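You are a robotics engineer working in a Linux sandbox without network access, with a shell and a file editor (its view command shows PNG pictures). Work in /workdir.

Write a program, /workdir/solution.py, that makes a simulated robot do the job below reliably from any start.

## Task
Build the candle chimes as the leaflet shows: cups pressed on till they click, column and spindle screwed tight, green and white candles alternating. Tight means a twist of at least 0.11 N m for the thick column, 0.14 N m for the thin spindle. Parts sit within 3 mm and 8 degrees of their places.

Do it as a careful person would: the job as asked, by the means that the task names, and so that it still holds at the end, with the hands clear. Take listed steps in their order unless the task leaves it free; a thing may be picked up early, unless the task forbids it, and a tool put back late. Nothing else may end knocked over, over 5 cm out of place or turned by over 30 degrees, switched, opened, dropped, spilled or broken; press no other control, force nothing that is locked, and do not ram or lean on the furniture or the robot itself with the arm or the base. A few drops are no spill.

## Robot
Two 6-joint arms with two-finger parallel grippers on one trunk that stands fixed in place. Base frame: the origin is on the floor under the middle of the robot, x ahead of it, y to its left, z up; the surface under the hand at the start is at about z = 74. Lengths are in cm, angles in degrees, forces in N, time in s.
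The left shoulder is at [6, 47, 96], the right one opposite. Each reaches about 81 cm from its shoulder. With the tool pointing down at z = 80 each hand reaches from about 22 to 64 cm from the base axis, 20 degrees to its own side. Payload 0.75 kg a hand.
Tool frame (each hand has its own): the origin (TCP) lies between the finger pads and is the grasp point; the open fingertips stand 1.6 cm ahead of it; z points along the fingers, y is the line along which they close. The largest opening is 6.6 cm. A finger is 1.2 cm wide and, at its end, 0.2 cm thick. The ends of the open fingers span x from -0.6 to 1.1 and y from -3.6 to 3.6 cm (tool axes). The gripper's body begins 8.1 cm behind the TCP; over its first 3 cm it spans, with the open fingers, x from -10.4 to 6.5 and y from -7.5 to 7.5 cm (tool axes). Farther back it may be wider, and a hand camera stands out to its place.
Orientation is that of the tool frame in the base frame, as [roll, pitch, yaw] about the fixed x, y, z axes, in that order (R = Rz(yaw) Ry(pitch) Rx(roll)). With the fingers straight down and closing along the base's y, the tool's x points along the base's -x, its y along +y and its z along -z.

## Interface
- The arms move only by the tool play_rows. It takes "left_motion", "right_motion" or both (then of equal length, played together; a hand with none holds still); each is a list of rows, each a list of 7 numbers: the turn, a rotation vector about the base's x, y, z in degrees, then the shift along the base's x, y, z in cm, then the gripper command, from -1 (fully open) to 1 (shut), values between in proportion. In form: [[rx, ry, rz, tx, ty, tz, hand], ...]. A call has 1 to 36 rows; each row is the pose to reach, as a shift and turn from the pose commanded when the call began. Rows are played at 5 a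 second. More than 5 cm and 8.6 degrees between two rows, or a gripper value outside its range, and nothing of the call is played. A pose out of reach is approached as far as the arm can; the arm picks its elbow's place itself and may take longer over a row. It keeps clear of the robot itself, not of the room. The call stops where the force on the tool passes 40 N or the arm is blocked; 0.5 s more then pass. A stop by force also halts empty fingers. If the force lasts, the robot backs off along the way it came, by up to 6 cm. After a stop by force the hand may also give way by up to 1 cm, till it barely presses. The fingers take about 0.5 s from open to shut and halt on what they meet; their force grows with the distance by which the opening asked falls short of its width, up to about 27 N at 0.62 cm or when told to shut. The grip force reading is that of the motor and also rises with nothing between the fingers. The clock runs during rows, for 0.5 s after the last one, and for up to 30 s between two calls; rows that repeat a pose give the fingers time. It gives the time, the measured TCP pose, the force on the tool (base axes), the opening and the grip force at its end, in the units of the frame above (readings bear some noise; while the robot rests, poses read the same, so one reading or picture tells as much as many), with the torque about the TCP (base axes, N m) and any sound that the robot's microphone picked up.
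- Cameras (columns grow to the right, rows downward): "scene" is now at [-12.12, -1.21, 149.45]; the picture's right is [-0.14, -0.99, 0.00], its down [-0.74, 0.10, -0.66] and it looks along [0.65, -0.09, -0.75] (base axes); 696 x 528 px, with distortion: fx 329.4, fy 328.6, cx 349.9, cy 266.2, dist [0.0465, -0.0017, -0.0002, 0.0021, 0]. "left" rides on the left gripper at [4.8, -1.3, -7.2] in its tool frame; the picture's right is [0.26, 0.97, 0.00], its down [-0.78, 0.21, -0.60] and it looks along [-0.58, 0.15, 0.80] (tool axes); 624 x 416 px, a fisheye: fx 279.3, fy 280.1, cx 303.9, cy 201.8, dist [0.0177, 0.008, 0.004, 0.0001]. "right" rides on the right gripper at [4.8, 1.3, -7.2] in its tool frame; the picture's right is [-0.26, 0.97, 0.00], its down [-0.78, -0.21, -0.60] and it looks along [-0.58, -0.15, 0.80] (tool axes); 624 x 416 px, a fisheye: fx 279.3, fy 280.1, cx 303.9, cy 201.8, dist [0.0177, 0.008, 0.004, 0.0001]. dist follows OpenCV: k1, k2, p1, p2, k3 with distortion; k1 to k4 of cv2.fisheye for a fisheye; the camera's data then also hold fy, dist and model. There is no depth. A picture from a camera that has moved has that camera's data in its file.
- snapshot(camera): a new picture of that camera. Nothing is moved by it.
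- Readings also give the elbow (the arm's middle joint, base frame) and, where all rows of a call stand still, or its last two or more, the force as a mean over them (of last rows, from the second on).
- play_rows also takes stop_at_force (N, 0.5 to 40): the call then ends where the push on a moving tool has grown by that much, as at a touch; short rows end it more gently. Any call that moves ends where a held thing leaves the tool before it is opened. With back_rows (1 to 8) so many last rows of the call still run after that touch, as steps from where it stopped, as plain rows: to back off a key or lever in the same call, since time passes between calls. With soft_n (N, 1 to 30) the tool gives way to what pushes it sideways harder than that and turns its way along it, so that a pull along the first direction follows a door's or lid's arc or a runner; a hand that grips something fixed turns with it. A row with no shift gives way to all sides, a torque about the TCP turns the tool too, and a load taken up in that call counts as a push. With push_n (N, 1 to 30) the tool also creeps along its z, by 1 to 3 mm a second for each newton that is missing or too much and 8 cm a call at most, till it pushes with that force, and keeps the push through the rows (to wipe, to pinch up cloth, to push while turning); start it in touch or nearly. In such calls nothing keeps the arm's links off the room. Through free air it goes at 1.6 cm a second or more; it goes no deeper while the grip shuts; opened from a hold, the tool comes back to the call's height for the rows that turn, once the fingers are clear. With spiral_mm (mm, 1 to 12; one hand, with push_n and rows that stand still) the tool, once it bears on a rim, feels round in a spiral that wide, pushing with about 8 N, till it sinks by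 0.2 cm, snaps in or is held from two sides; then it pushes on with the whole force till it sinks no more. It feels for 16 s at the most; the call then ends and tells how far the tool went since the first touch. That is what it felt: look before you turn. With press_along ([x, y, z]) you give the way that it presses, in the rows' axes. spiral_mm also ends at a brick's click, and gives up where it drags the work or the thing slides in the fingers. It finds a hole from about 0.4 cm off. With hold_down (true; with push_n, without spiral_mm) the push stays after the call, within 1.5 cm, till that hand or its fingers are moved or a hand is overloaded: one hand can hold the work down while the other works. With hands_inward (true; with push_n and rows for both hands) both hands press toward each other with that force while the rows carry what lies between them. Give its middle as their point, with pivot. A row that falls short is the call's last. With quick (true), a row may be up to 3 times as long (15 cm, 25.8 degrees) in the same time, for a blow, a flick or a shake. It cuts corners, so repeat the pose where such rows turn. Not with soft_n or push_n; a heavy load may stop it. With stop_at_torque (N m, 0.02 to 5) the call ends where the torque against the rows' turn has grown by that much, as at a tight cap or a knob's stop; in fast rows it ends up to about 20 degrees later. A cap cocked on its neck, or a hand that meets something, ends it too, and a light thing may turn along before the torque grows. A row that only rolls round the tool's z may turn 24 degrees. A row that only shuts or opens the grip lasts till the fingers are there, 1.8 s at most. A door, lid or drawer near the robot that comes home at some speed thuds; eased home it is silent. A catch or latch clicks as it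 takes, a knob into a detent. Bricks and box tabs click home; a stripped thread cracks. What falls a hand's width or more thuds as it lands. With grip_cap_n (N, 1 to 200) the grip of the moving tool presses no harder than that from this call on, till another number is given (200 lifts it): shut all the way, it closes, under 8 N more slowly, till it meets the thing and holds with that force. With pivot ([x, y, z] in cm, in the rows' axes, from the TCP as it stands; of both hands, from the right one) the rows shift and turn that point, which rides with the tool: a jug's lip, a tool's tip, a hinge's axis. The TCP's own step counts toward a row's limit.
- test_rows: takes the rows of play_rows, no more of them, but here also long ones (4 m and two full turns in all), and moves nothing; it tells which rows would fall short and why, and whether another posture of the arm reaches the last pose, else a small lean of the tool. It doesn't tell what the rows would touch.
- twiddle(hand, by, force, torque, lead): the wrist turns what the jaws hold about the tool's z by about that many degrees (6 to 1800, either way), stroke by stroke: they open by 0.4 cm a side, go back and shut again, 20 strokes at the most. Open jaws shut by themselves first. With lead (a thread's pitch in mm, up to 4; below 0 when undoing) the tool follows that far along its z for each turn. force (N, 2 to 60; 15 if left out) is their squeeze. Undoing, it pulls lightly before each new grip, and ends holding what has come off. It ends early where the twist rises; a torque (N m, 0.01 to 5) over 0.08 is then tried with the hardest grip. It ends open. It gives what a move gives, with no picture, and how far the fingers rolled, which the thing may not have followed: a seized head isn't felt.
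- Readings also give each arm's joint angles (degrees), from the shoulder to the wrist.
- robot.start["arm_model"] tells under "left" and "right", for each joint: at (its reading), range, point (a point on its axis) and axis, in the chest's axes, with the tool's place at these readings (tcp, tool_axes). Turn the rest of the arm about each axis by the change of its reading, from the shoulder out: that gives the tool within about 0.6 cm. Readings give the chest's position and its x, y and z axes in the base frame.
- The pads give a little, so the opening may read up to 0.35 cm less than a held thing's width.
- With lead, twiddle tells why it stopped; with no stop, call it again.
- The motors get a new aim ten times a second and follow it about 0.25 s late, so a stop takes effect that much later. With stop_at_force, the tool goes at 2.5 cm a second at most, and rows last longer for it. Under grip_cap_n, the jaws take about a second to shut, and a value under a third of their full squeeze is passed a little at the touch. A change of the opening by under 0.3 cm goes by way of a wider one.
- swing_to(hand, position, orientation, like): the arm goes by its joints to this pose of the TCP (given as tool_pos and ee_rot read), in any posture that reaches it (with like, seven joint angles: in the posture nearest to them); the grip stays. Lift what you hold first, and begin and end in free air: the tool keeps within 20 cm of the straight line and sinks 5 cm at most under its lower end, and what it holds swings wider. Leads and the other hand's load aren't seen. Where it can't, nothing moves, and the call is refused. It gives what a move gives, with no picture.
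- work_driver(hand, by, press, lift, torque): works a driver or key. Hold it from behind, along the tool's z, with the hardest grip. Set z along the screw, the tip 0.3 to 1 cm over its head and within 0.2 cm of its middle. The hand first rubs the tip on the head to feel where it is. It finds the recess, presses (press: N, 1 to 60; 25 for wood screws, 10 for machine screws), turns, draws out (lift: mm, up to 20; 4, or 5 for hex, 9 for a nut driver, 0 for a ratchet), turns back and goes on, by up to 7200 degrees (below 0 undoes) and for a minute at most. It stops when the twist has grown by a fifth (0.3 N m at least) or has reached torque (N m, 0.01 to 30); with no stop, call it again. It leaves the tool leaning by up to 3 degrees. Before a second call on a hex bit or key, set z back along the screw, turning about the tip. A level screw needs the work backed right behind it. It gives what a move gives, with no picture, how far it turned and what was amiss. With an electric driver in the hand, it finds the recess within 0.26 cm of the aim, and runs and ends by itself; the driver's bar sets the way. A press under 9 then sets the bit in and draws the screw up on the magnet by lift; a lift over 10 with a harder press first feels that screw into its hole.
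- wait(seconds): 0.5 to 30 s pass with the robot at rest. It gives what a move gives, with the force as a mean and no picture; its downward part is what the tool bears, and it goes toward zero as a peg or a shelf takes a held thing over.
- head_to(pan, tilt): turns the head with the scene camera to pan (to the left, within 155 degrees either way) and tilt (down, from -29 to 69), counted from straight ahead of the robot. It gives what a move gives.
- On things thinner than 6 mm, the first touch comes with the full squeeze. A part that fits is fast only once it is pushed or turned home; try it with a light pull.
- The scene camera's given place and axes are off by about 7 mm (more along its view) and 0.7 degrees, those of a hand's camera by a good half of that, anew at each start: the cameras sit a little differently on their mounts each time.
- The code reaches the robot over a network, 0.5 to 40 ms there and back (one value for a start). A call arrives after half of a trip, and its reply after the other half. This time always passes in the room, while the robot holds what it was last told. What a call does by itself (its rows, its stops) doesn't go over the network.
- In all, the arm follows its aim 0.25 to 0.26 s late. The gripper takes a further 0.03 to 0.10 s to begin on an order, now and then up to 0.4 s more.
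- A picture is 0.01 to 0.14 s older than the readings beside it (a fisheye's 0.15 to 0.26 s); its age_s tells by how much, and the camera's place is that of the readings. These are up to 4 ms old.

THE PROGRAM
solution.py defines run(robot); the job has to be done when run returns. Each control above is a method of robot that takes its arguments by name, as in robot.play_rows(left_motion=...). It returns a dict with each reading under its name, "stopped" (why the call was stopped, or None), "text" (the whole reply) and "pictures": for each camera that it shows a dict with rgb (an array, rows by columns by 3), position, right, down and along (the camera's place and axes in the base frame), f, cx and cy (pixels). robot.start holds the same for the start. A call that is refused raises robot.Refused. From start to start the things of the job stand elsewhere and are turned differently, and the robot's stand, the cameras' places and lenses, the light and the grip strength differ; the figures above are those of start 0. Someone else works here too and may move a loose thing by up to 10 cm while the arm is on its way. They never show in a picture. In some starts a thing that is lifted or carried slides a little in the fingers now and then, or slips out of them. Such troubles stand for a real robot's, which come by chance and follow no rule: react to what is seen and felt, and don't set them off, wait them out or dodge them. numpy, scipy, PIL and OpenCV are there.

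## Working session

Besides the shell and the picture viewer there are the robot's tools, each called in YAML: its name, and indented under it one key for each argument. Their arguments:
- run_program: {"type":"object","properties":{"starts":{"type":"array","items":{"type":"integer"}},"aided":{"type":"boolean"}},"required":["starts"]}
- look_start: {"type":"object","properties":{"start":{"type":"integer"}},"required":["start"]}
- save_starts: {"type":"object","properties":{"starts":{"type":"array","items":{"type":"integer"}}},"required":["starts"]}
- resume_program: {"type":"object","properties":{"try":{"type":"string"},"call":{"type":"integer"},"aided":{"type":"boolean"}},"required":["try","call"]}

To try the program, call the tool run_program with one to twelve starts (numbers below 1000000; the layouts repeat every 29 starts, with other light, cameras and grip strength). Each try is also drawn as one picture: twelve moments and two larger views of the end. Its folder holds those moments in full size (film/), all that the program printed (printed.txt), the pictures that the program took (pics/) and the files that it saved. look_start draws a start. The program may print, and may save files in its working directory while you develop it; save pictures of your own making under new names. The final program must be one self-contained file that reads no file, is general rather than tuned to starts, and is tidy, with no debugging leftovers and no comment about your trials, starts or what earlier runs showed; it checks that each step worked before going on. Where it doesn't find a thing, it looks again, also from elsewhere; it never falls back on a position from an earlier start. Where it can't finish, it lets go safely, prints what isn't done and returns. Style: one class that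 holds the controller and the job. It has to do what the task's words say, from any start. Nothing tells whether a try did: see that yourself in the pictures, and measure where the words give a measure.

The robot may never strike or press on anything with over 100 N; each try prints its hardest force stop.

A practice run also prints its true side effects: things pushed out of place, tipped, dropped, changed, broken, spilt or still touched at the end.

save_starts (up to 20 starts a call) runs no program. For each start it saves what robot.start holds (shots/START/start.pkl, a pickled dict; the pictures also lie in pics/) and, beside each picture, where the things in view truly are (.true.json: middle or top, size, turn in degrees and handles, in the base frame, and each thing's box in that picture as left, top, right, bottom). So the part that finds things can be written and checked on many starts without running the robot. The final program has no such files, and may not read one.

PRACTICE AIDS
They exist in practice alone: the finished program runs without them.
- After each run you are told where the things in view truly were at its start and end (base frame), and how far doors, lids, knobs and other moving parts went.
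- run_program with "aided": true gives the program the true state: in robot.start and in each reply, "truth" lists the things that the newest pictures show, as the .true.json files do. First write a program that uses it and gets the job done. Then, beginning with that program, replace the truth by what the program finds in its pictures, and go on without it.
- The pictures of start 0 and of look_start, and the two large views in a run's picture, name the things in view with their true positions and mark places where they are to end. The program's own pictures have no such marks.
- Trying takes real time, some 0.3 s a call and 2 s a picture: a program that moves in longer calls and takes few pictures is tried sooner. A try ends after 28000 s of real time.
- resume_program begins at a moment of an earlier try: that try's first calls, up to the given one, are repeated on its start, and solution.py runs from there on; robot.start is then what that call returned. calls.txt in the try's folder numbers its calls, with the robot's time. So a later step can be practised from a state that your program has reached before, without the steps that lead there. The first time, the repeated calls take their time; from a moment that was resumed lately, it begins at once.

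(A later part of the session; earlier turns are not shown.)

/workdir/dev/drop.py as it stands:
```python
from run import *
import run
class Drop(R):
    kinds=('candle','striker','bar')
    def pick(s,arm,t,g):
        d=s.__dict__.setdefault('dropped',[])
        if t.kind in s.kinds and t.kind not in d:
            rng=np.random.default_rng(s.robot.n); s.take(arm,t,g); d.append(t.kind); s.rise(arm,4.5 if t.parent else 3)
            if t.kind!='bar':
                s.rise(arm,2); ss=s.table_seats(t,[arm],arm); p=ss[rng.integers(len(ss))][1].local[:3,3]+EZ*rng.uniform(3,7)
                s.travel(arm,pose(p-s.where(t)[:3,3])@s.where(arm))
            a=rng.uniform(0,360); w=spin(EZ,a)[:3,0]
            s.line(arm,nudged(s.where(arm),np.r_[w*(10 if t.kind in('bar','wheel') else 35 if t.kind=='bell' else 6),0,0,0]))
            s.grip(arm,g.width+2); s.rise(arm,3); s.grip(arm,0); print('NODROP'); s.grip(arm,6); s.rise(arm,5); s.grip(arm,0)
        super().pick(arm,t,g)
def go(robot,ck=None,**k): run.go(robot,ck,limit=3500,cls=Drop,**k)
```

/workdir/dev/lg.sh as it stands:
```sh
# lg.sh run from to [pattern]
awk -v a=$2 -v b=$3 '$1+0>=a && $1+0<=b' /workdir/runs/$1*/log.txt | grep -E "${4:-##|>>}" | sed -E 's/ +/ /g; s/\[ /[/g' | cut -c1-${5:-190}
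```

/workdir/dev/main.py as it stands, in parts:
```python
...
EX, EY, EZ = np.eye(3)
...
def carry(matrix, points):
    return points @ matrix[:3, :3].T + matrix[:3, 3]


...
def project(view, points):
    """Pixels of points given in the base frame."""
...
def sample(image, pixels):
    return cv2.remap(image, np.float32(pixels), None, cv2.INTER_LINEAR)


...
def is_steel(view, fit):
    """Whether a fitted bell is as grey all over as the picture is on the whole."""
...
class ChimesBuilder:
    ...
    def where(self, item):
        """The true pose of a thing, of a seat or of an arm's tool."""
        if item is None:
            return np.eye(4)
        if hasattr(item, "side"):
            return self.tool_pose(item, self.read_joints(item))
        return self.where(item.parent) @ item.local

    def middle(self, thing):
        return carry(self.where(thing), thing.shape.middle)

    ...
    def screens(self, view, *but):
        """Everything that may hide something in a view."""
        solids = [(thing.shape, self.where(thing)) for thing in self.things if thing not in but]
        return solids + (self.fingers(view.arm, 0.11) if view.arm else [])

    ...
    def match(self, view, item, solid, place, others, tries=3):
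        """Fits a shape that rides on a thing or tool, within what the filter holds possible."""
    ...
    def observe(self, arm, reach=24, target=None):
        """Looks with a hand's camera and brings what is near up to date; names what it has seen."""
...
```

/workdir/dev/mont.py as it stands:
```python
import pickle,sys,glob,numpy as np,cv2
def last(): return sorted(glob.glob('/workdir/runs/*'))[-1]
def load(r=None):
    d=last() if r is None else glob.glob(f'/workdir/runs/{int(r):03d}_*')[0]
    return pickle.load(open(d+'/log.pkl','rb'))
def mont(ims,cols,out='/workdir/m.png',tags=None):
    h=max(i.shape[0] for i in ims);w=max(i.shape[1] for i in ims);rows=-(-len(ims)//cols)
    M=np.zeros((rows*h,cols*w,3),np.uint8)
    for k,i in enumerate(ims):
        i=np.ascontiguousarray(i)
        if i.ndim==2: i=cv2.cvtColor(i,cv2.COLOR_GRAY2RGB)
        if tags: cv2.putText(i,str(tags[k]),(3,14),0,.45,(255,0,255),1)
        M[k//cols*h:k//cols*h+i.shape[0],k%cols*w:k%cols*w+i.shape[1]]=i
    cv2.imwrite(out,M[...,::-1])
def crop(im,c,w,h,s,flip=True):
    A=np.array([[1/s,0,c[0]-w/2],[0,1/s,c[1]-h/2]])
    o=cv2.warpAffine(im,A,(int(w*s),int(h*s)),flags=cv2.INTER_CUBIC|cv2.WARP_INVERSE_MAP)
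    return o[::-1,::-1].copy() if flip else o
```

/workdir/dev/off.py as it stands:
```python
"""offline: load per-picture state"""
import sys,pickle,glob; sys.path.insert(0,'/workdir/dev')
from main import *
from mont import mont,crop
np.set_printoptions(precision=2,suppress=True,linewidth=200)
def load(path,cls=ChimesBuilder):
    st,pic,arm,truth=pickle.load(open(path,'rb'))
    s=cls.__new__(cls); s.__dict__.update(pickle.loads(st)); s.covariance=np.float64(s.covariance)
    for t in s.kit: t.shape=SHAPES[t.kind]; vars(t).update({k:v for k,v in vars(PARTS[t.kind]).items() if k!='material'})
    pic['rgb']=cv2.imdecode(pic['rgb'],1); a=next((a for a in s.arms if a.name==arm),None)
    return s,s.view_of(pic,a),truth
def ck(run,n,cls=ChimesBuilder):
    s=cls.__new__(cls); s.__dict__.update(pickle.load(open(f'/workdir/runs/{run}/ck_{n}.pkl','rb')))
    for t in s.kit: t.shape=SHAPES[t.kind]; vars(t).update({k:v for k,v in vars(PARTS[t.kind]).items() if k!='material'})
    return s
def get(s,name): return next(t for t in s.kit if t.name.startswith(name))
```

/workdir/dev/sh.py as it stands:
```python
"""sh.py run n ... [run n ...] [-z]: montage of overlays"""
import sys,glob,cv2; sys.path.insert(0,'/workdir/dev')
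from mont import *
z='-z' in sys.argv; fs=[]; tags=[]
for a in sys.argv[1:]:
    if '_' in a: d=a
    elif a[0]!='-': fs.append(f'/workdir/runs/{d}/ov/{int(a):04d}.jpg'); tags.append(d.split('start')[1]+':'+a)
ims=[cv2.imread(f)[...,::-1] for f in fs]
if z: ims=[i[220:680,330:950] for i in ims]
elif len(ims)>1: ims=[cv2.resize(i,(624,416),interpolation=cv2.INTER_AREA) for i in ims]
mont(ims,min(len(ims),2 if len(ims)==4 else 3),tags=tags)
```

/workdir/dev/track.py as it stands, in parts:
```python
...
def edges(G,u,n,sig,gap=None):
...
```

resume_program:
  try: "041_start80"
  call: 144
  aided: true

```text
start 80: the program ran to its end; ended at 394 s after 38 calls; force stops 0; side effects: none; picture: runs/044_start80/film.png
truly, at the start (base frame, cm): chimes foot middle [48.2, -11.4, 75.1], turned -167.0 degrees; green chime candle middle [46.7, 22.0, 77.6], turned -127.0 degrees; white chime candle middle [43.7, 18.0, 77.6], turned -127.0 degrees; green chime candle middle [40.8, 13.9, 77.6], turned -127.0 degrees; white chime candle middle [37.8, 9.9, 77.6], turned -127.0 degrees; bell bar middle [23.0, -40.5, 74.9], turned 99.0 degrees; bell middle [24.1, -22.3, 75.3], turned -111.0 degrees; bell middle [30.8, -44.9, 75.3], turned -11.0 degrees; fan wheel middle [52.4, -50.5, 75.7], turned -173.0 degrees; clover striker middle [57.3, -27.9, 79.0], turned -106.0 degrees; clover striker middle [55.5, -33.8, 79.0], turned -106.0 degrees; candle cup middle [32.7, -0.5, 75.4], turned 122.0 degrees; candle cup middle [62.2, 27.4, 75.4], turned 113.0 degrees; candle cup middle [52.2, 21.0, 75.4], turned -96.0 degrees; candle cup middle [30.9, 22.1, 75.4], turned 41.0 degrees; thick column middle [27.7, 14.7, 77.8], turned -34.0 degrees
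truly, at the end (base frame, cm): chimes foot middle [31.6, 1.1, 75.1], turned -168.0 degrees; green chime candle middle [46.7, 22.0, 77.6], turned -127.0 degrees; white chime candle middle [43.7, 18.0, 77.6], turned -127.0 degrees; green chime candle middle [40.8, 13.9, 77.6], turned -127.0 degrees; white chime candle middle [37.8, 9.9, 77.6], turned -127.0 degrees; bell bar middle [23.0, -40.5, 74.9], turned 99.0 degrees; bell middle [24.1, -22.3, 75.3], turned -111.0 degrees; bell middle [30.8, -44.9, 75.3], turned -11.0 degrees; fan wheel middle [52.4, -50.5, 75.7], turned -173.0 degrees; clover striker middle [57.3, -27.9, 79.0], turned -106.0 degrees; clover striker middle [55.5, -33.8, 79.0], turned -106.0 degrees; candle cup middle [34.4, 5.5, 76.2], turned 109.0 degrees; candle cup middle [27.2, 3.9, 76.2], turned -146.0 degrees; candle cup middle [28.8, -3.3, 76.2], turned 9.0 degrees; thick column middle [27.7, 14.7, 77.8], turned -34.0 degrees; thin spindle middle [32.4, -13.6, 78.3], turned -133.0 degrees
182:cup [] cpu 21
```

```bash
cd /workdir; cat > solution.py <<'E'
import os,sys
os.environ['OMP_NUM_THREADS']='1'; os.environ['OPENBLAS_NUM_THREADS']='1'
sys.path.insert(0,'/workdir/dev')
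from drop import go
def run(robot): go(robot)
E
```

```text
(no output)
```

run_program:
  starts: [68,69,70,72,74,76]
  aided: true

```text
start 68: the program ran to its end; ended at 1055 s after 624 calls; force stops 0; side effects: none; picture: runs/045_start68/film.png
truly, at the start (base frame, cm): chimes foot middle [45.7, -8.5, 75.1], turned -146.0 degrees; green chime candle middle [56.0, 23.6, 77.6], turned -106.0 degrees; white chime candle middle [54.6, 18.8, 77.6], turned -106.0 degrees; green chime candle middle [53.2, 14.0, 77.6], turned -106.0 degrees; white chime candle middle [51.8, 9.2, 77.6], turned -106.0 degrees; bell bar middle [27.1, -33.1, 74.9], turned -167.0 degrees; bell middle [30.3, -16.2, 75.3], turned -97.0 degrees; bell middle [27.7, -24.4, 75.3], turned -1.0 degrees; fan wheel middle [27.4, -48.9, 75.7], turned -127.0 degrees; clover striker middle [50.3, -25.0, 79.0], turned -116.0 degrees; clover striker middle [47.6, -30.5, 79.0], turned -116.0 degrees; candle cup middle [28.6, 27.6, 75.4], turned -17.0 degrees; candle cup middle [23.6, -4.9, 75.4], turned -180.0 degrees; candle cup middle [64.5, 29.4, 75.4], turned -36.0 degrees; candle cup middle [27.8, 11.0, 75.4], turned -140.0 degrees; thick column middle [45.7, 6.1, 77.8], turned -19.0 degrees
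truly, at the end (base frame, cm): chimes foot middle [31.1, 1.4, 75.1], turned -147.0 degrees; green chime candle middle [26.0, 2.6, 79.2], turned -118.0 degrees; white chime candle middle [32.3, 6.5, 79.2], turned 63.0 degrees; green chime candle middle [36.2, 0.3, 79.2], turned 107.0 degrees; white chime candle middle [30.0, -3.7, 79.2], turned -58.0 degrees; bell bar middle [31.1, 1.5, 82.5], turned 126.0 degrees; bell middle [28.5, 5.2, 83.6], turned 58.0 degrees; bell middle [33.8, -2.1, 83.6], turned 155.0 degrees; fan wheel middle [31.1, 1.4, 90.3], turned -144.0 degrees; clover striker middle [54.6, -33.2, 74.8], turned -177.0 degrees; clover striker middle [25.6, -2.5, 87.5], turned -53.0 degrees; candle cup middle [26.0, 2.6, 76.2], turned -45.0 degrees; candle cup middle [30.0, -3.7, 76.2], turned 168.0 degrees; candle cup middle [32.3, 6.5, 76.2], turned -48.0 degrees; candle cup middle [36.2, 0.3, 76.2], turned -94.0 degrees; thick column middle [31.1, 1.4, 79.2], turned -104.0 degrees
108 cup 2 has left the fingers.
221 bar 1 has left the fingers.
394 candle 2 has left the fingers.
484 candle 4 has not gone onto its seat.
532 striker 1 has left the fingers.
621 Cannot go on: no hand can bring striker 1 to its seat.
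624 Not done: striker 1.
561:striker 624:clear_hands [0.34, 0.27] cpu 174

start 69: the program ran to its end; ended at 305 s after 104 calls; force stops 0; side effects: none; picture: runs/045_start69/film.png
truly, at the start (base frame, cm): chimes foot middle [45.1, -4.7, 75.1], turned -81.0 degrees; green chime candle middle [44.0, 36.3, 77.6], turned -73.0 degrees; white chime candle middle [45.4, 31.5, 77.6], turned -73.0 degrees; green chime candle middle [46.9, 26.8, 77.6], turned -73.0 degrees; white chime candle middle [48.3, 22.0, 77.6], turned -73.0 degrees; bell bar middle [22.1, -34.7, 74.9], turned 86.0 degrees; bell middle [30.8, 0.2, 75.3], turned -106.0 degrees; bell middle [27.8, -6.5, 75.3], turned 176.0 degrees; fan wheel middle [50.0, -43.9, 75.7], turned 14.0 degrees; clover striker middle [48.3, -21.0, 79.0], turned -84.0 degrees; clover striker middle [48.9, -27.1, 79.0], turned -84.0 degrees; candle cup middle [30.9, 7.8, 75.4], turned -69.0 degrees; candle cup middle [38.5, 8.4, 75.4], turned 150.0 degrees; candle cup middle [60.2, 11.5, 75.4], turned 171.0 degrees; candle cup middle [30.1, 27.6, 75.4], turned -78.0 degrees; thick column middle [33.0, 15.5, 77.8], turned -146.0 degrees
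truly, at the end (base frame, cm): chimes foot middle [45.1, -4.7, 75.1], turned -81.0 degrees; green chime candle middle [44.0, 36.3, 77.6], turned -73.0 degrees; white chime candle middle [45.4, 31.5, 77.6], turned -73.0 degrees; green chime candle middle [46.9, 26.8, 77.6], turned -73.0 degrees; white chime candle middle [48.3, 22.0, 77.6], turned -73.0 degrees; bell bar middle [22.1, -34.7, 74.9], turned 86.0 degrees; bell middle [30.8, 0.2, 75.3], turned -106.0 degrees; bell middle [27.8, -6.5, 75.3], turned 176.0 degrees; fan wheel middle [50.0, -43.9, 75.7], turned 14.0 degrees; clover striker middle [48.3, -21.0, 79.0], turned -84.0 degrees; clover striker middle [48.9, -27.1, 79.0], turned -84.0 degrees; candle cup middle [30.9, 7.8, 75.4], turned -69.0 degrees; candle cup middle [38.5, 8.4, 75.4], turned 150.0 degrees; candle cup middle [60.2, 11.5, 75.4], turned 171.0 degrees; candle cup middle [30.1, 27.6, 75.4], turned -78.0 degrees; thick column middle [33.0, 15.5, 77.8], turned -146.0 degrees
101 Cannot go on: bell 1 is nowhere to be seen.
104 Not done: cup 1, cup 2, cup 3, cup 4, column 1, bar 1, spindle 1, bell
104:clear_hands [] cpu 47

start 70: the program ran to its end; ended at 1051 s after 425 calls; force stops 0; side effects: none; picture: runs/045_start70/film.png
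truly, at the start (base frame, cm): chimes foot middle [49.3, -10.8, 75.1], turned -78.0 degrees; green chime candle middle [57.7, 17.6, 77.6], turned -66.0 degrees; white chime candle middle [59.7, 13.0, 77.6], turned -66.0 degrees; green chime candle middle [61.7, 8.5, 77.6], turned -66.0 degrees; white chime candle middle [63.7, 3.9, 77.6], turned -66.0 degrees; bell bar middle [34.3, -23.8, 74.9], turned 172.0 degrees; bell middle [44.4, -34.9, 75.3], turned -52.0 degrees; bell middle [30.6, -31.7, 75.3], turned 153.0 degrees; fan wheel middle [50.3, -48.6, 75.7], turned -102.0 degrees; clover striker middle [61.3, -27.2, 79.0], turned -128.0 degrees; clover striker middle [57.5, -32.0, 79.0], turned -128.0 degrees; candle cup middle [29.7, -13.4, 75.4], turned -126.0 degrees; candle cup middle [49.2, 4.7, 75.4], turned -3.0 degrees; candle cup middle [44.7, 21.9, 75.4], turned 32.0 degrees; candle cup middle [60.9, 28.2, 75.4], turned -5.0 degrees; thick column middle [39.4, 11.0, 77.8], turned 132.0 degrees
truly, at the end (base frame, cm): chimes foot middle [33.6, 1.5, 75.1], turned -79.0 degrees; green chime candle middle [57.7, 17.6, 77.6], turned -66.0 degrees; white chime candle middle [59.7, 13.0, 77.6], turned -66.0 degrees; green chime candle middle [61.7, 8.5, 77.6], turned -66.0 degrees; white chime candle middle [63.7, 3.9, 77.6], turned -66.0 degrees; bell bar middle [33.1, -44.0, 74.9], turned 127.0 degrees; bell middle [44.4, -34.9, 75.3], turned -52.0 degrees; bell middle [31.2, -32.2, 75.3], turned 152.0 degrees; fan wheel middle [50.3, -48.6, 75.7], turned -102.0 degrees; clover striker middle [61.3, -27.2, 79.0], turned -128.0 degrees; clover striker middle [57.5, -32.0, 79.0], turned -128.0 degrees; candle cup middle [30.7, -2.8, 76.2], turned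 -116.0 degrees; candle cup middle [38.0, -1.4, 76.2], turned -26.0 degrees; candle cup middle [29.3, 4.5, 76.2], turned -2.0 degrees; candle cup middle [36.6, 5.9, 76.2], turned -55.0 degrees; thick column middle [33.6, 1.5, 79.2], turned 151.0 degrees
210 bar 1 has left the fingers.
351 bar 1 is not where it was.
422 Cannot go on: no hand can bring bar 1 to its seat.
425 Not done: bar 1, spindle 1, bell 1, bell 2, candle 1, candle 2, candle
198:column 425:clear_hands [0.25] cpu 347

start 72: the program ran to its end; ended at 1013 s after 623 calls; force stops 0; side effects: none; picture: runs/045_start72/film.png
truly, at the start (base frame, cm): chimes foot middle [45.1, -2.2, 75.1], turned -164.0 degrees; green chime candle middle [60.0, 34.4, 77.6], turned -105.0 degrees; white chime candle middle [58.7, 29.6, 77.6], turned -105.0 degrees; green chime candle middle [57.4, 24.8, 77.6], turned -105.0 degrees; white chime candle middle [56.1, 19.9, 77.6], turned -105.0 degrees; bell bar middle [33.3, -26.3, 75.6], turned -154.0 degrees; bell middle [30.7, -18.5, 75.3], turned -116.0 degrees; bell middle [30.4, -7.4, 75.3], turned -126.0 degrees; fan wheel middle [63.7, -39.7, 75.7], turned -96.0 degrees; clover striker middle [54.5, -20.5, 79.0], turned -80.0 degrees; clover striker middle [55.5, -26.5, 79.0], turned -80.0 degrees; candle cup middle [37.4, 15.9, 75.4], turned 175.0 degrees; candle cup middle [58.8, -1.8, 75.4], turned -74.0 degrees; candle cup middle [40.3, 28.3, 75.4], turned 67.0 degrees; candle cup middle [30.1, 33.5, 75.4], turned -73.0 degrees; thick column middle [49.3, 33.2, 77.8], turned -109.0 degrees
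truly, at the end (base frame, cm): chimes foot middle [34.7, 2.1, 75.1], turned -165.0 degrees; green chime candle middle [30.1, 4.6, 79.2], turned -60.0 degrees; white chime candle middle [37.3, 6.6, 79.2], turned 121.0 degrees; green chime candle middle [39.3, -0.4, 79.2], turned 137.0 degrees; white chime candle middle [32.2, -2.5, 79.2], turned -90.0 degrees; bell bar middle [34.7, 2.0, 82.5], turned -71.0 degrees; bell middle [33.3, 6.2, 83.6], turned -112.0 degrees; bell middle [36.1, -2.2, 83.6], turned -123.0 degrees; fan wheel middle [34.8, 2.1, 90.3], turned 18.0 degrees; clover striker middle [58.6, -35.2, 74.8], turned -82.0 degrees; clover striker middle [41.1, 4.2, 87.5], turned -72.0 degrees; candle cup middle [32.1, -2.5, 76.2], turned 159.0 degrees; candle cup middle [39.3, -0.5, 76.2], turned -41.0 degrees; candle cup middle [30.2, 4.7, 76.2], turned 35.0 degrees; candle cup middle [37.3, 6.7, 76.2], turned -95.0 degrees; thick column middle [34.7, 2.1, 79.2], turned -6.0 degrees
216 bar 1 has left the fingers.
427 candle 2 has left the fingers.
478 candle 3 has not gone onto its seat.
583 striker 1 has left the fingers.
620 Cannot go on: no hand can bring striker 1 to its seat.
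623 Not done: striker 1.
616:striker 623:clear_hands [0.26, 0.31] cpu 130

start 74: the program ran to its end; ended at 488 s after 247 calls; force stops 0; side effects: none; picture: runs/045_start74/film.png
truly, at the start (base frame, cm): chimes foot middle [37.7, -7.5, 75.1], turned 170.0 degrees; green chime candle middle [62.7, 21.3, 77.6], turned -91.0 degrees; white chime candle middle [62.6, 16.3, 77.6], turned -91.0 degrees; green chime candle middle [62.5, 11.3, 77.6], turned -91.0 degrees; white chime candle middle [62.4, 6.3, 77.6], turned -91.0 degrees; bell bar middle [24.3, -23.1, 74.9], turned -104.0 degrees; bell middle [62.3, -6.9, 75.3], turned 38.0 degrees; bell middle [33.9, -31.8, 75.3], turned -130.0 degrees; fan wheel middle [54.8, -52.1, 75.7], turned 128.0 degrees; clover striker middle [49.7, -29.2, 79.0], turned -58.0 degrees; clover striker middle [52.9, -34.4, 79.0], turned -58.0 degrees; candle cup middle [33.9, 7.6, 75.4], turned -13.0 degrees; candle cup middle [34.7, 19.0, 75.4], turned 56.0 degrees; candle cup middle [48.1, 25.8, 75.4], turned -26.0 degrees; candle cup middle [47.7, 11.9, 75.4], turned -54.0 degrees; thick column middle [42.9, 34.3, 77.8], turned -114.0 degrees
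truly, at the end (base frame, cm): chimes foot middle [31.4, 1.7, 75.1], turned 168.0 degrees; green chime candle middle [62.7, 21.3, 77.6], turned -91.0 degrees; white chime candle middle [62.6, 16.3, 77.6], turned -91.0 degrees; green chime candle middle [62.5, 11.3, 77.6], turned -91.0 degrees; white chime candle middle [62.4, 6.3, 77.6], turned -91.0 degrees; bell bar middle [24.9, -23.9, 74.9], turned -112.0 degrees; bell middle [62.3, -6.9, 75.3], turned 38.0 degrees; bell middle [33.9, -31.8, 75.3], turned -130.0 degrees; fan wheel middle [54.8, -52.1, 75.7], turned 128.0 degrees; clover striker middle [49.7, -29.2, 79.0], turned -58.0 degrees; clover striker middle [52.9, -34.4, 79.0], turned -58.0 degrees; candle cup middle [28.6, 6.1, 76.2], turned -10.0 degrees; candle cup middle [27.0, -1.1, 76.2], turned 57.0 degrees; candle cup middle [35.8, 4.5, 76.2], turned -56.0 degrees; candle cup middle [34.2, -2.7, 76.2], turned -81.0 degrees; thick column middle [31.4, 1.7, 79.2], turned -111.0 degrees
226 bar 1 has left the fingers.
234 bar 1 has shifted.
238 bar 1 has shifted.
244 Cannot go on: no hand can bring bar 1 to its seat.
247 Not done: bar 1, spindle 1, bell 1, bell 2, candle 1, candle 2, candle
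213:column 247:clear_hands [0.28] cpu 97

start 76: the program ran to its end; ended at 236 s after 112 calls; force stops 0; side effects: none; picture: runs/045_start76/film.png
truly, at the start (base frame, cm): chimes foot middle [33.2, -5.0, 75.1], turned -56.0 degrees; green chime candle middle [41.4, 27.7, 77.6], turned -112.0 degrees; white chime candle middle [39.5, 23.0, 77.6], turned -112.0 degrees; green chime candle middle [37.6, 18.4, 77.6], turned -112.0 degrees; white chime candle middle [35.8, 13.8, 77.6], turned -112.0 degrees; bell bar middle [35.3, -34.7, 76.0], turned 148.0 degrees; bell middle [26.1, -31.4, 75.3], turned -82.0 degrees; bell middle [23.3, -46.2, 75.3], turned -164.0 degrees; fan wheel middle [42.5, -55.1, 75.7], turned 84.0 degrees; clover striker middle [49.0, -16.8, 79.0], turned -84.0 degrees; clover striker middle [49.6, -22.8, 79.0], turned -84.0 degrees; candle cup middle [52.5, 26.7, 75.4], turned -18.0 degrees; candle cup middle [50.8, 39.7, 75.4], turned 127.0 degrees; candle cup middle [29.4, 11.6, 75.4], turned 151.0 degrees; candle cup middle [21.3, 12.1, 75.4], turned 22.0 degrees; thick column middle [56.4, 17.0, 77.8], turned -156.0 degrees
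truly, at the end (base frame, cm): chimes foot middle [31.9, -0.3, 75.1], turned -56.0 degrees; green chime candle middle [41.4, 27.7, 77.6], turned -112.0 degrees; white chime candle middle [39.5, 23.0, 77.6], turned -112.0 degrees; green chime candle middle [37.6, 18.4, 77.6], turned -112.0 degrees; white chime candle middle [35.8, 13.8, 77.6], turned -112.0 degrees; bell bar middle [35.3, -34.7, 76.0], turned 148.0 degrees; bell middle [26.1, -31.4, 75.3], turned -82.0 degrees; bell middle [23.3, -46.2, 75.3], turned -164.0 degrees; fan wheel middle [42.5, -55.1, 75.7], turned 84.0 degrees; clover striker middle [49.0, -16.8, 79.0], turned -84.0 degrees; clover striker middle [49.6, -22.8, 79.0], turned -84.0 degrees; candle cup middle [37.0, -1.3, 76.2], turned -47.0 degrees; candle cup middle [26.8, 0.7, 76.2], turned 11.0 degrees; candle cup middle [30.9, -5.5, 76.2], turned 133.0 degrees; candle cup middle [21.3, 12.1, 75.4], turned 22.0 degrees; thick column middle [56.4, 17.0, 77.8], turned -156.0 degrees
59 cup 1 is not where it was.
109 Cannot go on: no hand can bring cup 1 to its seat.
112 Not done: cup 1, column 1, bar 1, spindle 1, bell 1, bell 2, candle 1,
104:cup 112:clear_hands [] cpu 37
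```

```bash
cd /workdir; sh dev/lg.sh 045_start69 0 104 'bell.* est|## sight|SAY' 140 | sed -E 's/\[[^]]*\] bell/bell/' | head -40; echo; sh dev/lg.sh 045_start76 50 110 'cup 1 est|## sight|SAY|take .*cup 1' 170 | sed -E 's/d ([0-9]+) \[[^]]*\]/d\1/' | head -20
```

```text
6 ## sight 5s foot[45. -4.]0 cup[30. 28.]0 cup[38. 9.]0 cup[60. 12.]0 cup[30. 8.]0 column[33. 16.]0 spindle[32. -11.]0 bell[30. 0.]0 bell[27
8 fit ok sc 0.54 sur 0.6 vis 1.00 d 24 bell 1 est [30.61 -0.09 75.34] yaw 0.0 lean 0.0 | true [30.8, 0.2, 
10 fit ok sc 0.42 sur 0.4 vis 0.25 d 28 bell 1 est [30.77 -0.04 75.34] yaw 0.0 lean 0.0 | true [30.8, 0.2
10 fit ok sc 0.55 sur 0.7 vis 1.00 d 26 bell 2 est [27.67 -6.52 75.34] yaw 0.0 lean 0.0 | true [27.8, -6.5
10 ## sight 0s bar[69. -26.]0 t=34
15 fit ok sc 0.44 sur 7.4 vis 0.90 d 22 bell 1 est [30.85 0.31 75.34] yaw 0.0 lean 0.0 | true [30.8, 0.2, 7
15 fit ok sc 0.74 sur 0.7 vis 1.00 d 26 bell 2 est [27.83 -6.33 75.34] yaw 0.0 lean 0.0 | true [27.8, -6.5, 7
17 fit BAD sc 0.19 sur 0.2 vis 0.65 d 20 bell 1 est [30.99 0.19 75.34] yaw 0.0 lean 0.0 | true [30.8, 0.2, 
19 fit ok sc 0.85 sur 0.3 vis 0.32 d 31 bell 2 est [27.97 -6.42 75.34] yaw 0.0 lean 0.0 | true [27.8, -6.5
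19 fit BAD sc 0.33 sur 0.7 vis 1.00 d 26 bell 1 est [31.09 0.14 75.33] yaw 0.0 lean 0.0 | true [30.8, 0.2,
25 fit ok sc 0.57 sur 0.2 vis 0.86 d 26 bell 2 est [27.89 -6.4 75.34] yaw 0.0 lean 0.0 | true [27.8, -6.5,
25 fit BAD sc 0.30 sur 9.5 vis 1.00 d 23 bell 1 est [31. 0.16 75.33] yaw 0.0 lean 0.0 | true [30.8, 0.2, 75.
27 fit ok sc 0.47 sur 0.2 vis 0.20 d 24 bell 2 est [27.88 -6.41 75.34] yaw 0.0 lean 0.0 | true [27.8, -6.5, 7
27 fit BAD sc 0.17 sur 4.3 vis 1.00 d 23 bell 1 est [31. 0.15 75.33] yaw 0.0 lean 0.0 | true [30.8, 0.2, 7
27 ## lose bell 1 est [31. 0.15 75.33] yaw 0.0 lean 0.0 | true [30.8, 0.2, 75.3] -106.0 0 t=76
31 ## sight 0s bell[50. -30.]0 t=89
33 fit BAD sc 0.29 sur 9.1 vis 0.27 d 23 bell 1 est [49.41 -29.76 75.34] yaw 0.0 lean 0.0 | true [27.8, -6.5
35 fit BAD sc 0.37 sur 14.3 vis 0.16 d 23 bell 1 est [49.4 -29.73 75.34] yaw 0.0 lean 0.0 | true [27.8, -6.
35 ## lose bell 1 est [49.4 -29.73 75.34] yaw 0.0 lean 0.0 | true [27.8, -6.5, 75.3] 176.0 0 t=100
37 fit ok sc 0.56 sur 0.1 vis 1.00 d 27 bell 2 est [27.84 -6.35 75.34] yaw 0.0 lean 0.0 | true [27.8, -6
37 ## sight 0s t=107
37 ## sight 0s t=107
41 ## sight 0s t=123
41 ## sight 0s t=123
44 ## sight 0s bell[22. 13.]0 t=134
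47 fit ok sc 0.72 sur 0.1 vis 1.00 d 37 bell 2 est [27.88 -6.38 75.34] yaw 0.0 lean 0.0 | true [27.8, -6.5,
47 fit BAD sc 0.13 sur 4.0 vis 1.00 d 23 bell 1 est [22.26 13.17 75.34] yaw 0.0 lean 0.0 | true [30.8, 0.2, 7
49 fit BAD sc 0.13 sur 5.5 vis 1.00 d 24 bell 1 est [22.26 13.16 75.34] yaw 0.0 lean 0.0 | true [30.8, 0.2, 75.3
49 ## lose bell 1 est [22.26 13.16 75.34] yaw 0.0 lean 0.0 | true [30.8, 0.2, 75.3] -106.0 0 t=145
52 fit ok sc 0.45 sur 0.8 vis 0.27 d 22 bell 2 est [27.83 -6.37 75.34] yaw 0.0 lean 0.0 | true [27.8, -6.
52 ## sight 1s t=157
52 ## sight 1s t=157
54 ## sight 0s t=163
54 ## sight 0s t=163
56 ## sight 0s t=169
59 fit ok sc 0.77 sur 0.1 vis 0.30 d 31 bell 2 est [27.82 -6.36 75.34] yaw 0.0 lean 0.0 | true [27.8, -6.5, 75
59 ## sight 1s bell[67. 7.]0 t=179
62 fit BAD sc 0.17 sur 0.7 vis 1.00 d 33 bell 1 est [66.62 6.86 75.34] yaw 0.0 lean 0.0 | true [30.8, 0.2, 75.3
64 fit BAD sc 0.23 sur 9.1 vis 1.00 d 32 bell 1 est [66.63 6.86 75.34] yaw 0.0 lean 0.0 | true [30.8, 0.2, 
64 ## lose bell 1 est [66.63 6.86 75.34] yaw 0.0 lean 0.0 | true [30.8, 0.2, 75.3] -106.0 0 t=196

57 ## take right cup 1 tilt 30 w 2.0 [33.32 57.75 56.37 -4.92 36.2 1.35] t=127
59 fit BAD sc 0.23 sur 2.7 vis 1.00 d14 cup 1 est [62.16 -11.65 75.4 ] yaw 0.0 lean 0.0 | true [30.9, -5.4, 76.2] 133.0 0
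59 ## lose cup 1 est [62.16 -11.65 75.4 ] yaw 0.0 lean 0.0 | true [30.9, -5.4, 76.2] 133.0 0 t=133
59 ## SAY Trying again: cup 1 is not where it was.
63 ## sight 1s cup[70. -9.]104 t=138
65 fit ok sc 0.57 sur 1.7 vis 1.00 d32 cup 1 est [70.03 -8.96 75.1 ] yaw 42.9 lean 63.1 | true [30.9, -5.4, 76.2] 133.0 0
104 ## lose cup 1 est [69.6 -9.19 75.44] yaw 42.7 lean 63.7 | true [37.0, -1.3, 76.2] -47.0 0 t=208
107 ## sight 1s cup[70. -9.]104 t=222
109 fit ok sc 0.51 sur 1.5 vis 1.00 d32 cup 1 est [70.15 -8.97 74.9 ] yaw 48.6 lean 67.1 | true [37.0, -1.3, 76.2] -47.0 0
109 ## SAY Cannot go on: no hand can bring cup 1 to its seat.
```

```bash
cd /workdir; sh dev/lg.sh 045_start76 0 50 'cup 1 est|## sight|SAY|take .*cup 1' 330 | sed -E 's/d ([0-9]+) \[[^]]*\]/d\1/; s/\| true.*//' | head; python3 dev/sh.py 045_start69 8 17 27 045_start76 $(ls runs/045_start76/ov | head -1 | cut -c1-4) $(grep "fit ok.*cup 1" runs/045_start76/log.txt | head -1 | cut -d' ' -f1) 59
```

```text
5 ## sight 5s foot[33. -5.]0 cup[52. 27.]0 cup[51. 40.]0 cup[29. 12.]0 column[56. 17.]0 bar[36. -34.]0 spindle[39. -26.]0 bell[26. -31.]0 bell[24. -46.]0 candle[38. 18.]0 candle[36. 14.]0 candle[41. 28.]0 candle[39. 23.]0 wheel[42. -54.]0 striker[50. -23.]0 striker[49. -16.]0 rack[39. 21.]0 block[49. -20.]0 rest[32. -31.]0 t=15
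9 ## sight 0s cup[63. -12.]0 t=33
26 fit ok sc 0.37 sur 1.9 vis 1.00 d26 cup 1 est [62.28 -11.65 75.4 ] yaw 0.0 lean 0.0 
```

View /workdir/m.png

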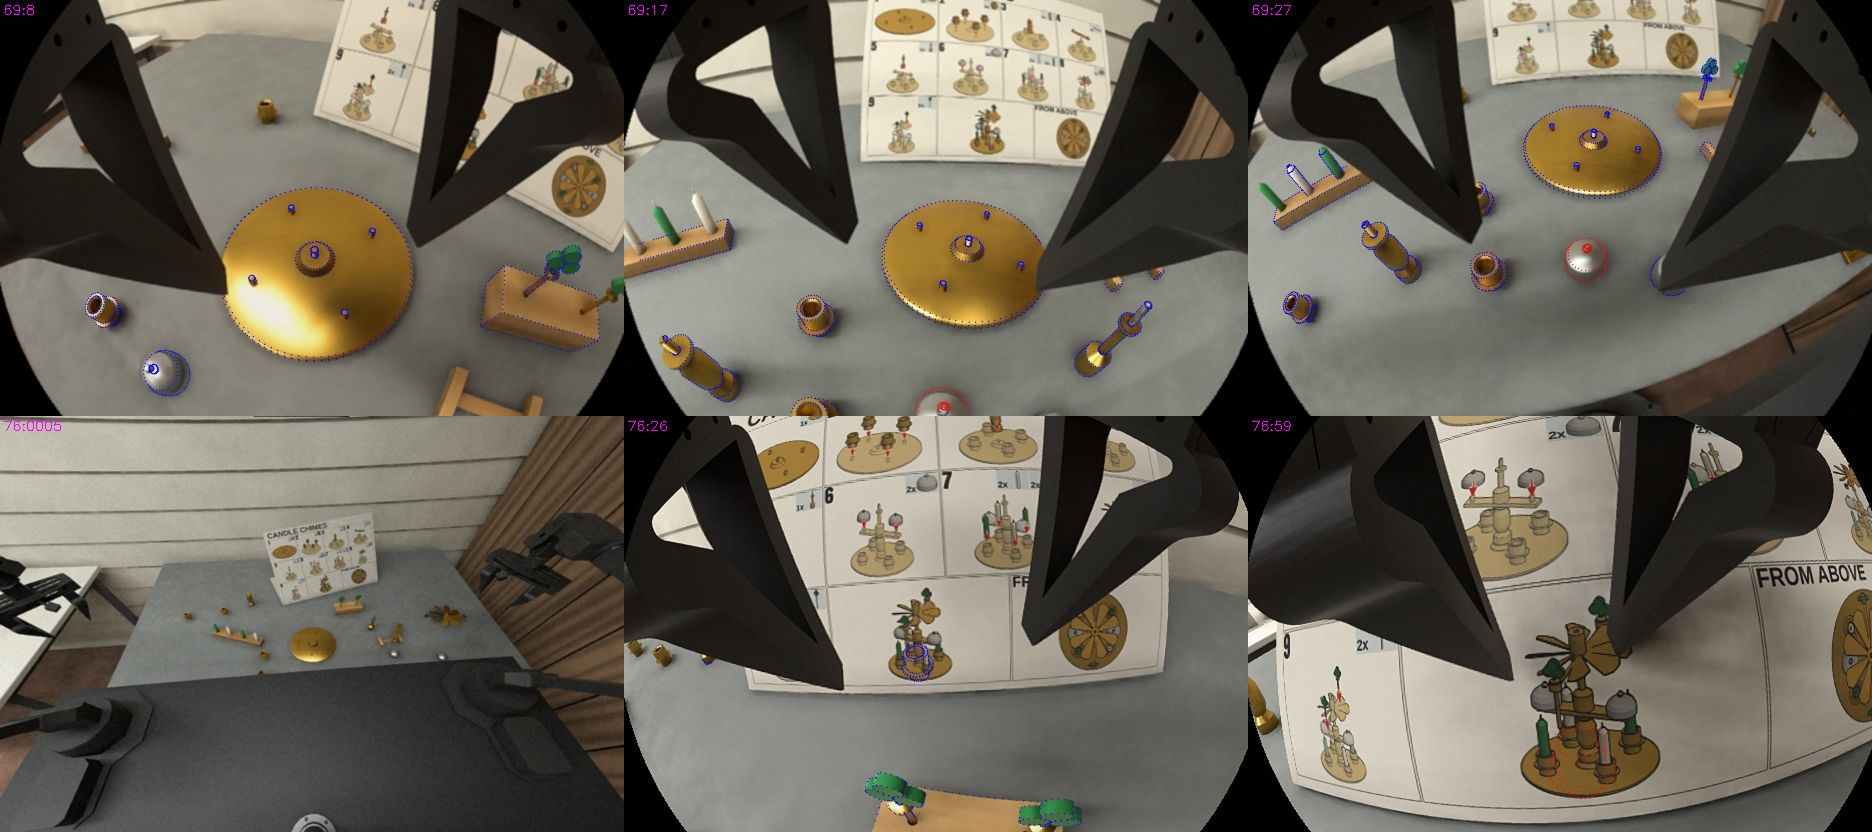

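```bash
cd /workdir; cat dev/bellset.py | head -30; cat > /tmp/a.py <<'E'
import sys,time; sys.path.insert(0,'/workdir/dev')
from off import *
ims=[]
for n in (8,10,15,19,25,27):
    s,v,t=load(f'/workdir/runs/045_start69/ov/{n:04d}.pkl'); s.look=lambda a: v; s.surveyed=True; s.observe(v.arm,40)
    for nm in ('bell 1','bell 2'):
        th=get(s,nm); f=s.match(v,th,th.shape,s.where(th),s.screens(v,th))
        if not f: continue
        bl=lambda c:(c[...,2]+3.)/(c[...,:2].max(-1)+3.)
        P=np.concatenate([EZ+(f.edges.points[f.edges.rim]-EZ)*k for k in (.2,.4,.6,.8)]); ins=sample(v.rgb,project(v,carry(f.pose,P))[None]); w=v.rgb[::8,::8]
        print(n,nm,'%.2f'%f.score,np.percentile(bl(ins),[12,50]),'%.2f'%np.median(bl(w[w[...,1]>25])),is_steel(v,f))
        if nm=='bell 1': ims.append(crop(v.rgb,project(v,s.middle(th)[None])[0],80,80,3))
mont(ims,6)
E
OMP_NUM_THREADS=1 python3 /tmp/a.py
```

```text
from off import *
import main,random,time
random.seed(2); out=[]
runs=sorted(glob.glob('/workdir/runs/03[27]_*')+glob.glob('/workdir/runs/04*')+glob.glob('/workdir/runs/039_*'))[int(sys.argv[1])::2]
for run in runs:
    F=sorted(glob.glob(run+'/ov/*.pkl')); F=[f for f in F if int(f[-8:-4])<430]; random.shuffle(F); k=0
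    for p in F:
        if k>=16: break
        try: s,v,tr=load(p)
        except Exception: continue
        if not v.arm or v.pose[2,3]<88 or s.load(v.arm) or s.table is None or s.opening(v.arm)<4.7: continue
        k+=1
        for t in s.kit: t.turned=False
        B=[np.array(t['centre']) for t in tr or [] if t['name']=='bell']
        B+= [s.middle(t) for t in s.things if t.kind=='bell' and t.sure and run[-2:] not in('52','50','31')]
        for t in s.things:
            if t.kind=='bell' and not t.seat: t.found=False
        for t in s.things:
            if np.linalg.norm(s.middle(t)-v.pose[:3,3])<38: s.check(v,t,False)
        cover=lambda solid,place: 1-cv2.dilate(silhouette(v,solid,place),np.ones((3,3)))
        seen=((MAP_POINTS[...,:2]>s.table[0]-[10*(s.table[0,0]<25),0])&(MAP_POINTS[...,:2]<s.table[1])).all(2)*cover(SHAPES['plate'],np.eye(4))
        for a in s.screens(v): seen=seen*cover(*a)
        maps=table_maps(v,seen); sh=SHAPES['bell']; others=s.screens(v)+[(SHAPES['plate'],np.eye(4))]
        for place in sightings(v,sh,maps['steel'],maps['seen'],[(0,0)]):
            mt,place=overlap(v,sh,place,maps['steel'],maps['seen'],3)
            f=fit_shape(v,sh,place,np.diag([.5,.5,.1,.7,.7,.15])**2,others)
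            if not f: continue
            m=carry(f.pose,sh.middle); d=min([np.linalg.norm((m-b)[:2]) for b in B],default=99)
            c=project(v,m[None])[0]; P=project(v,carry(f.pose,f.edges.points[f.edges.rim])); r=np.linalg.norm(P-c,axis=1).max()
            im=cv2.resize(cv2.getRectSubPix(v.rgb,(int(4*r),)*2,tuple(map(float,c))),(48,48))
8 bell 1 0.54 [0.83 0.89] 0.84 True
10 bell 1 0.45 [0.68 0.87] 0.85 True
10 bell 2 0.67 [0.82 0.87] 0.85 True
15 bell 1 0.48 [0.85 0.92] 0.89 True
15 bell 2 0.74 [0.88 0.94] 0.89 True
19 bell 1 0.36 [0.85 0.93] 0.88 True
19 bell 2 0.85 [0.91 0.95] 0.88 True
25 bell 1 0.28 [0.85 0.93] 0.92 True
25 bell 2 0.57 [0.87 0.93] 0.92 True
27 bell 1 0.17 [0.82 0.92] 0.92 True
27 bell 2 0.47 [0.86 0.88] 0.92 True
```

```bash
cd /workdir; ls; ls src dev; wc -l src/*.py; cat solution.py; cat dev/build.sh
```

```text
dev
m.png
m1.png
pics
runs
shots
solution.py
src
start0
dev:
D.pkl
W.pkl
__pycache__
at.py
ba.py
bar.py
bellfit.py
bellset.py
build.sh
cache
cam.py
cl.py
drop.py
drop2.py
ed.py
exp.py
fp.py
fs.py
harness.py
jd.py
lay.py
lg.sh
lib.py
main.py
mock.py
mon.sh
mont.py
off.py
par.json
plot.py
rp.py
rt.py
run.py
sc.py
sel.py
sh.py
shapes.py
slides.py
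src_032
src_037
src_041
src_old
ss.py
sym.py
symf.sh
t1.py
t10.py
t11.py
t12.py
t13.py
t14.py
t15.py
t16.py
t17.py
t2.py
t3.py
t4.py
t5.py
t6.py
t7.py
t8.py
t9.py
tb.py
track.py
zb.py

src:
a_head.py
b_filter.py
c_motion.py
d_plan.py
e_find.py
f_job.py
   648 src/a_head.py
   261 src/b_filter.py
   178 src/c_motion.py
   174 src/d_plan.py
   285 src/e_find.py
   553 src/f_job.py
  2099 total
import os,sys
os.environ['OMP_NUM_THREADS']='1'; os.environ['OPENBLAS_NUM_THREADS']='1'
sys.path.insert(0,'/workdir/dev')
from drop import go
def run(robot): go(robot)
cd /workdir; cat src/*.py > dev/main.py
```

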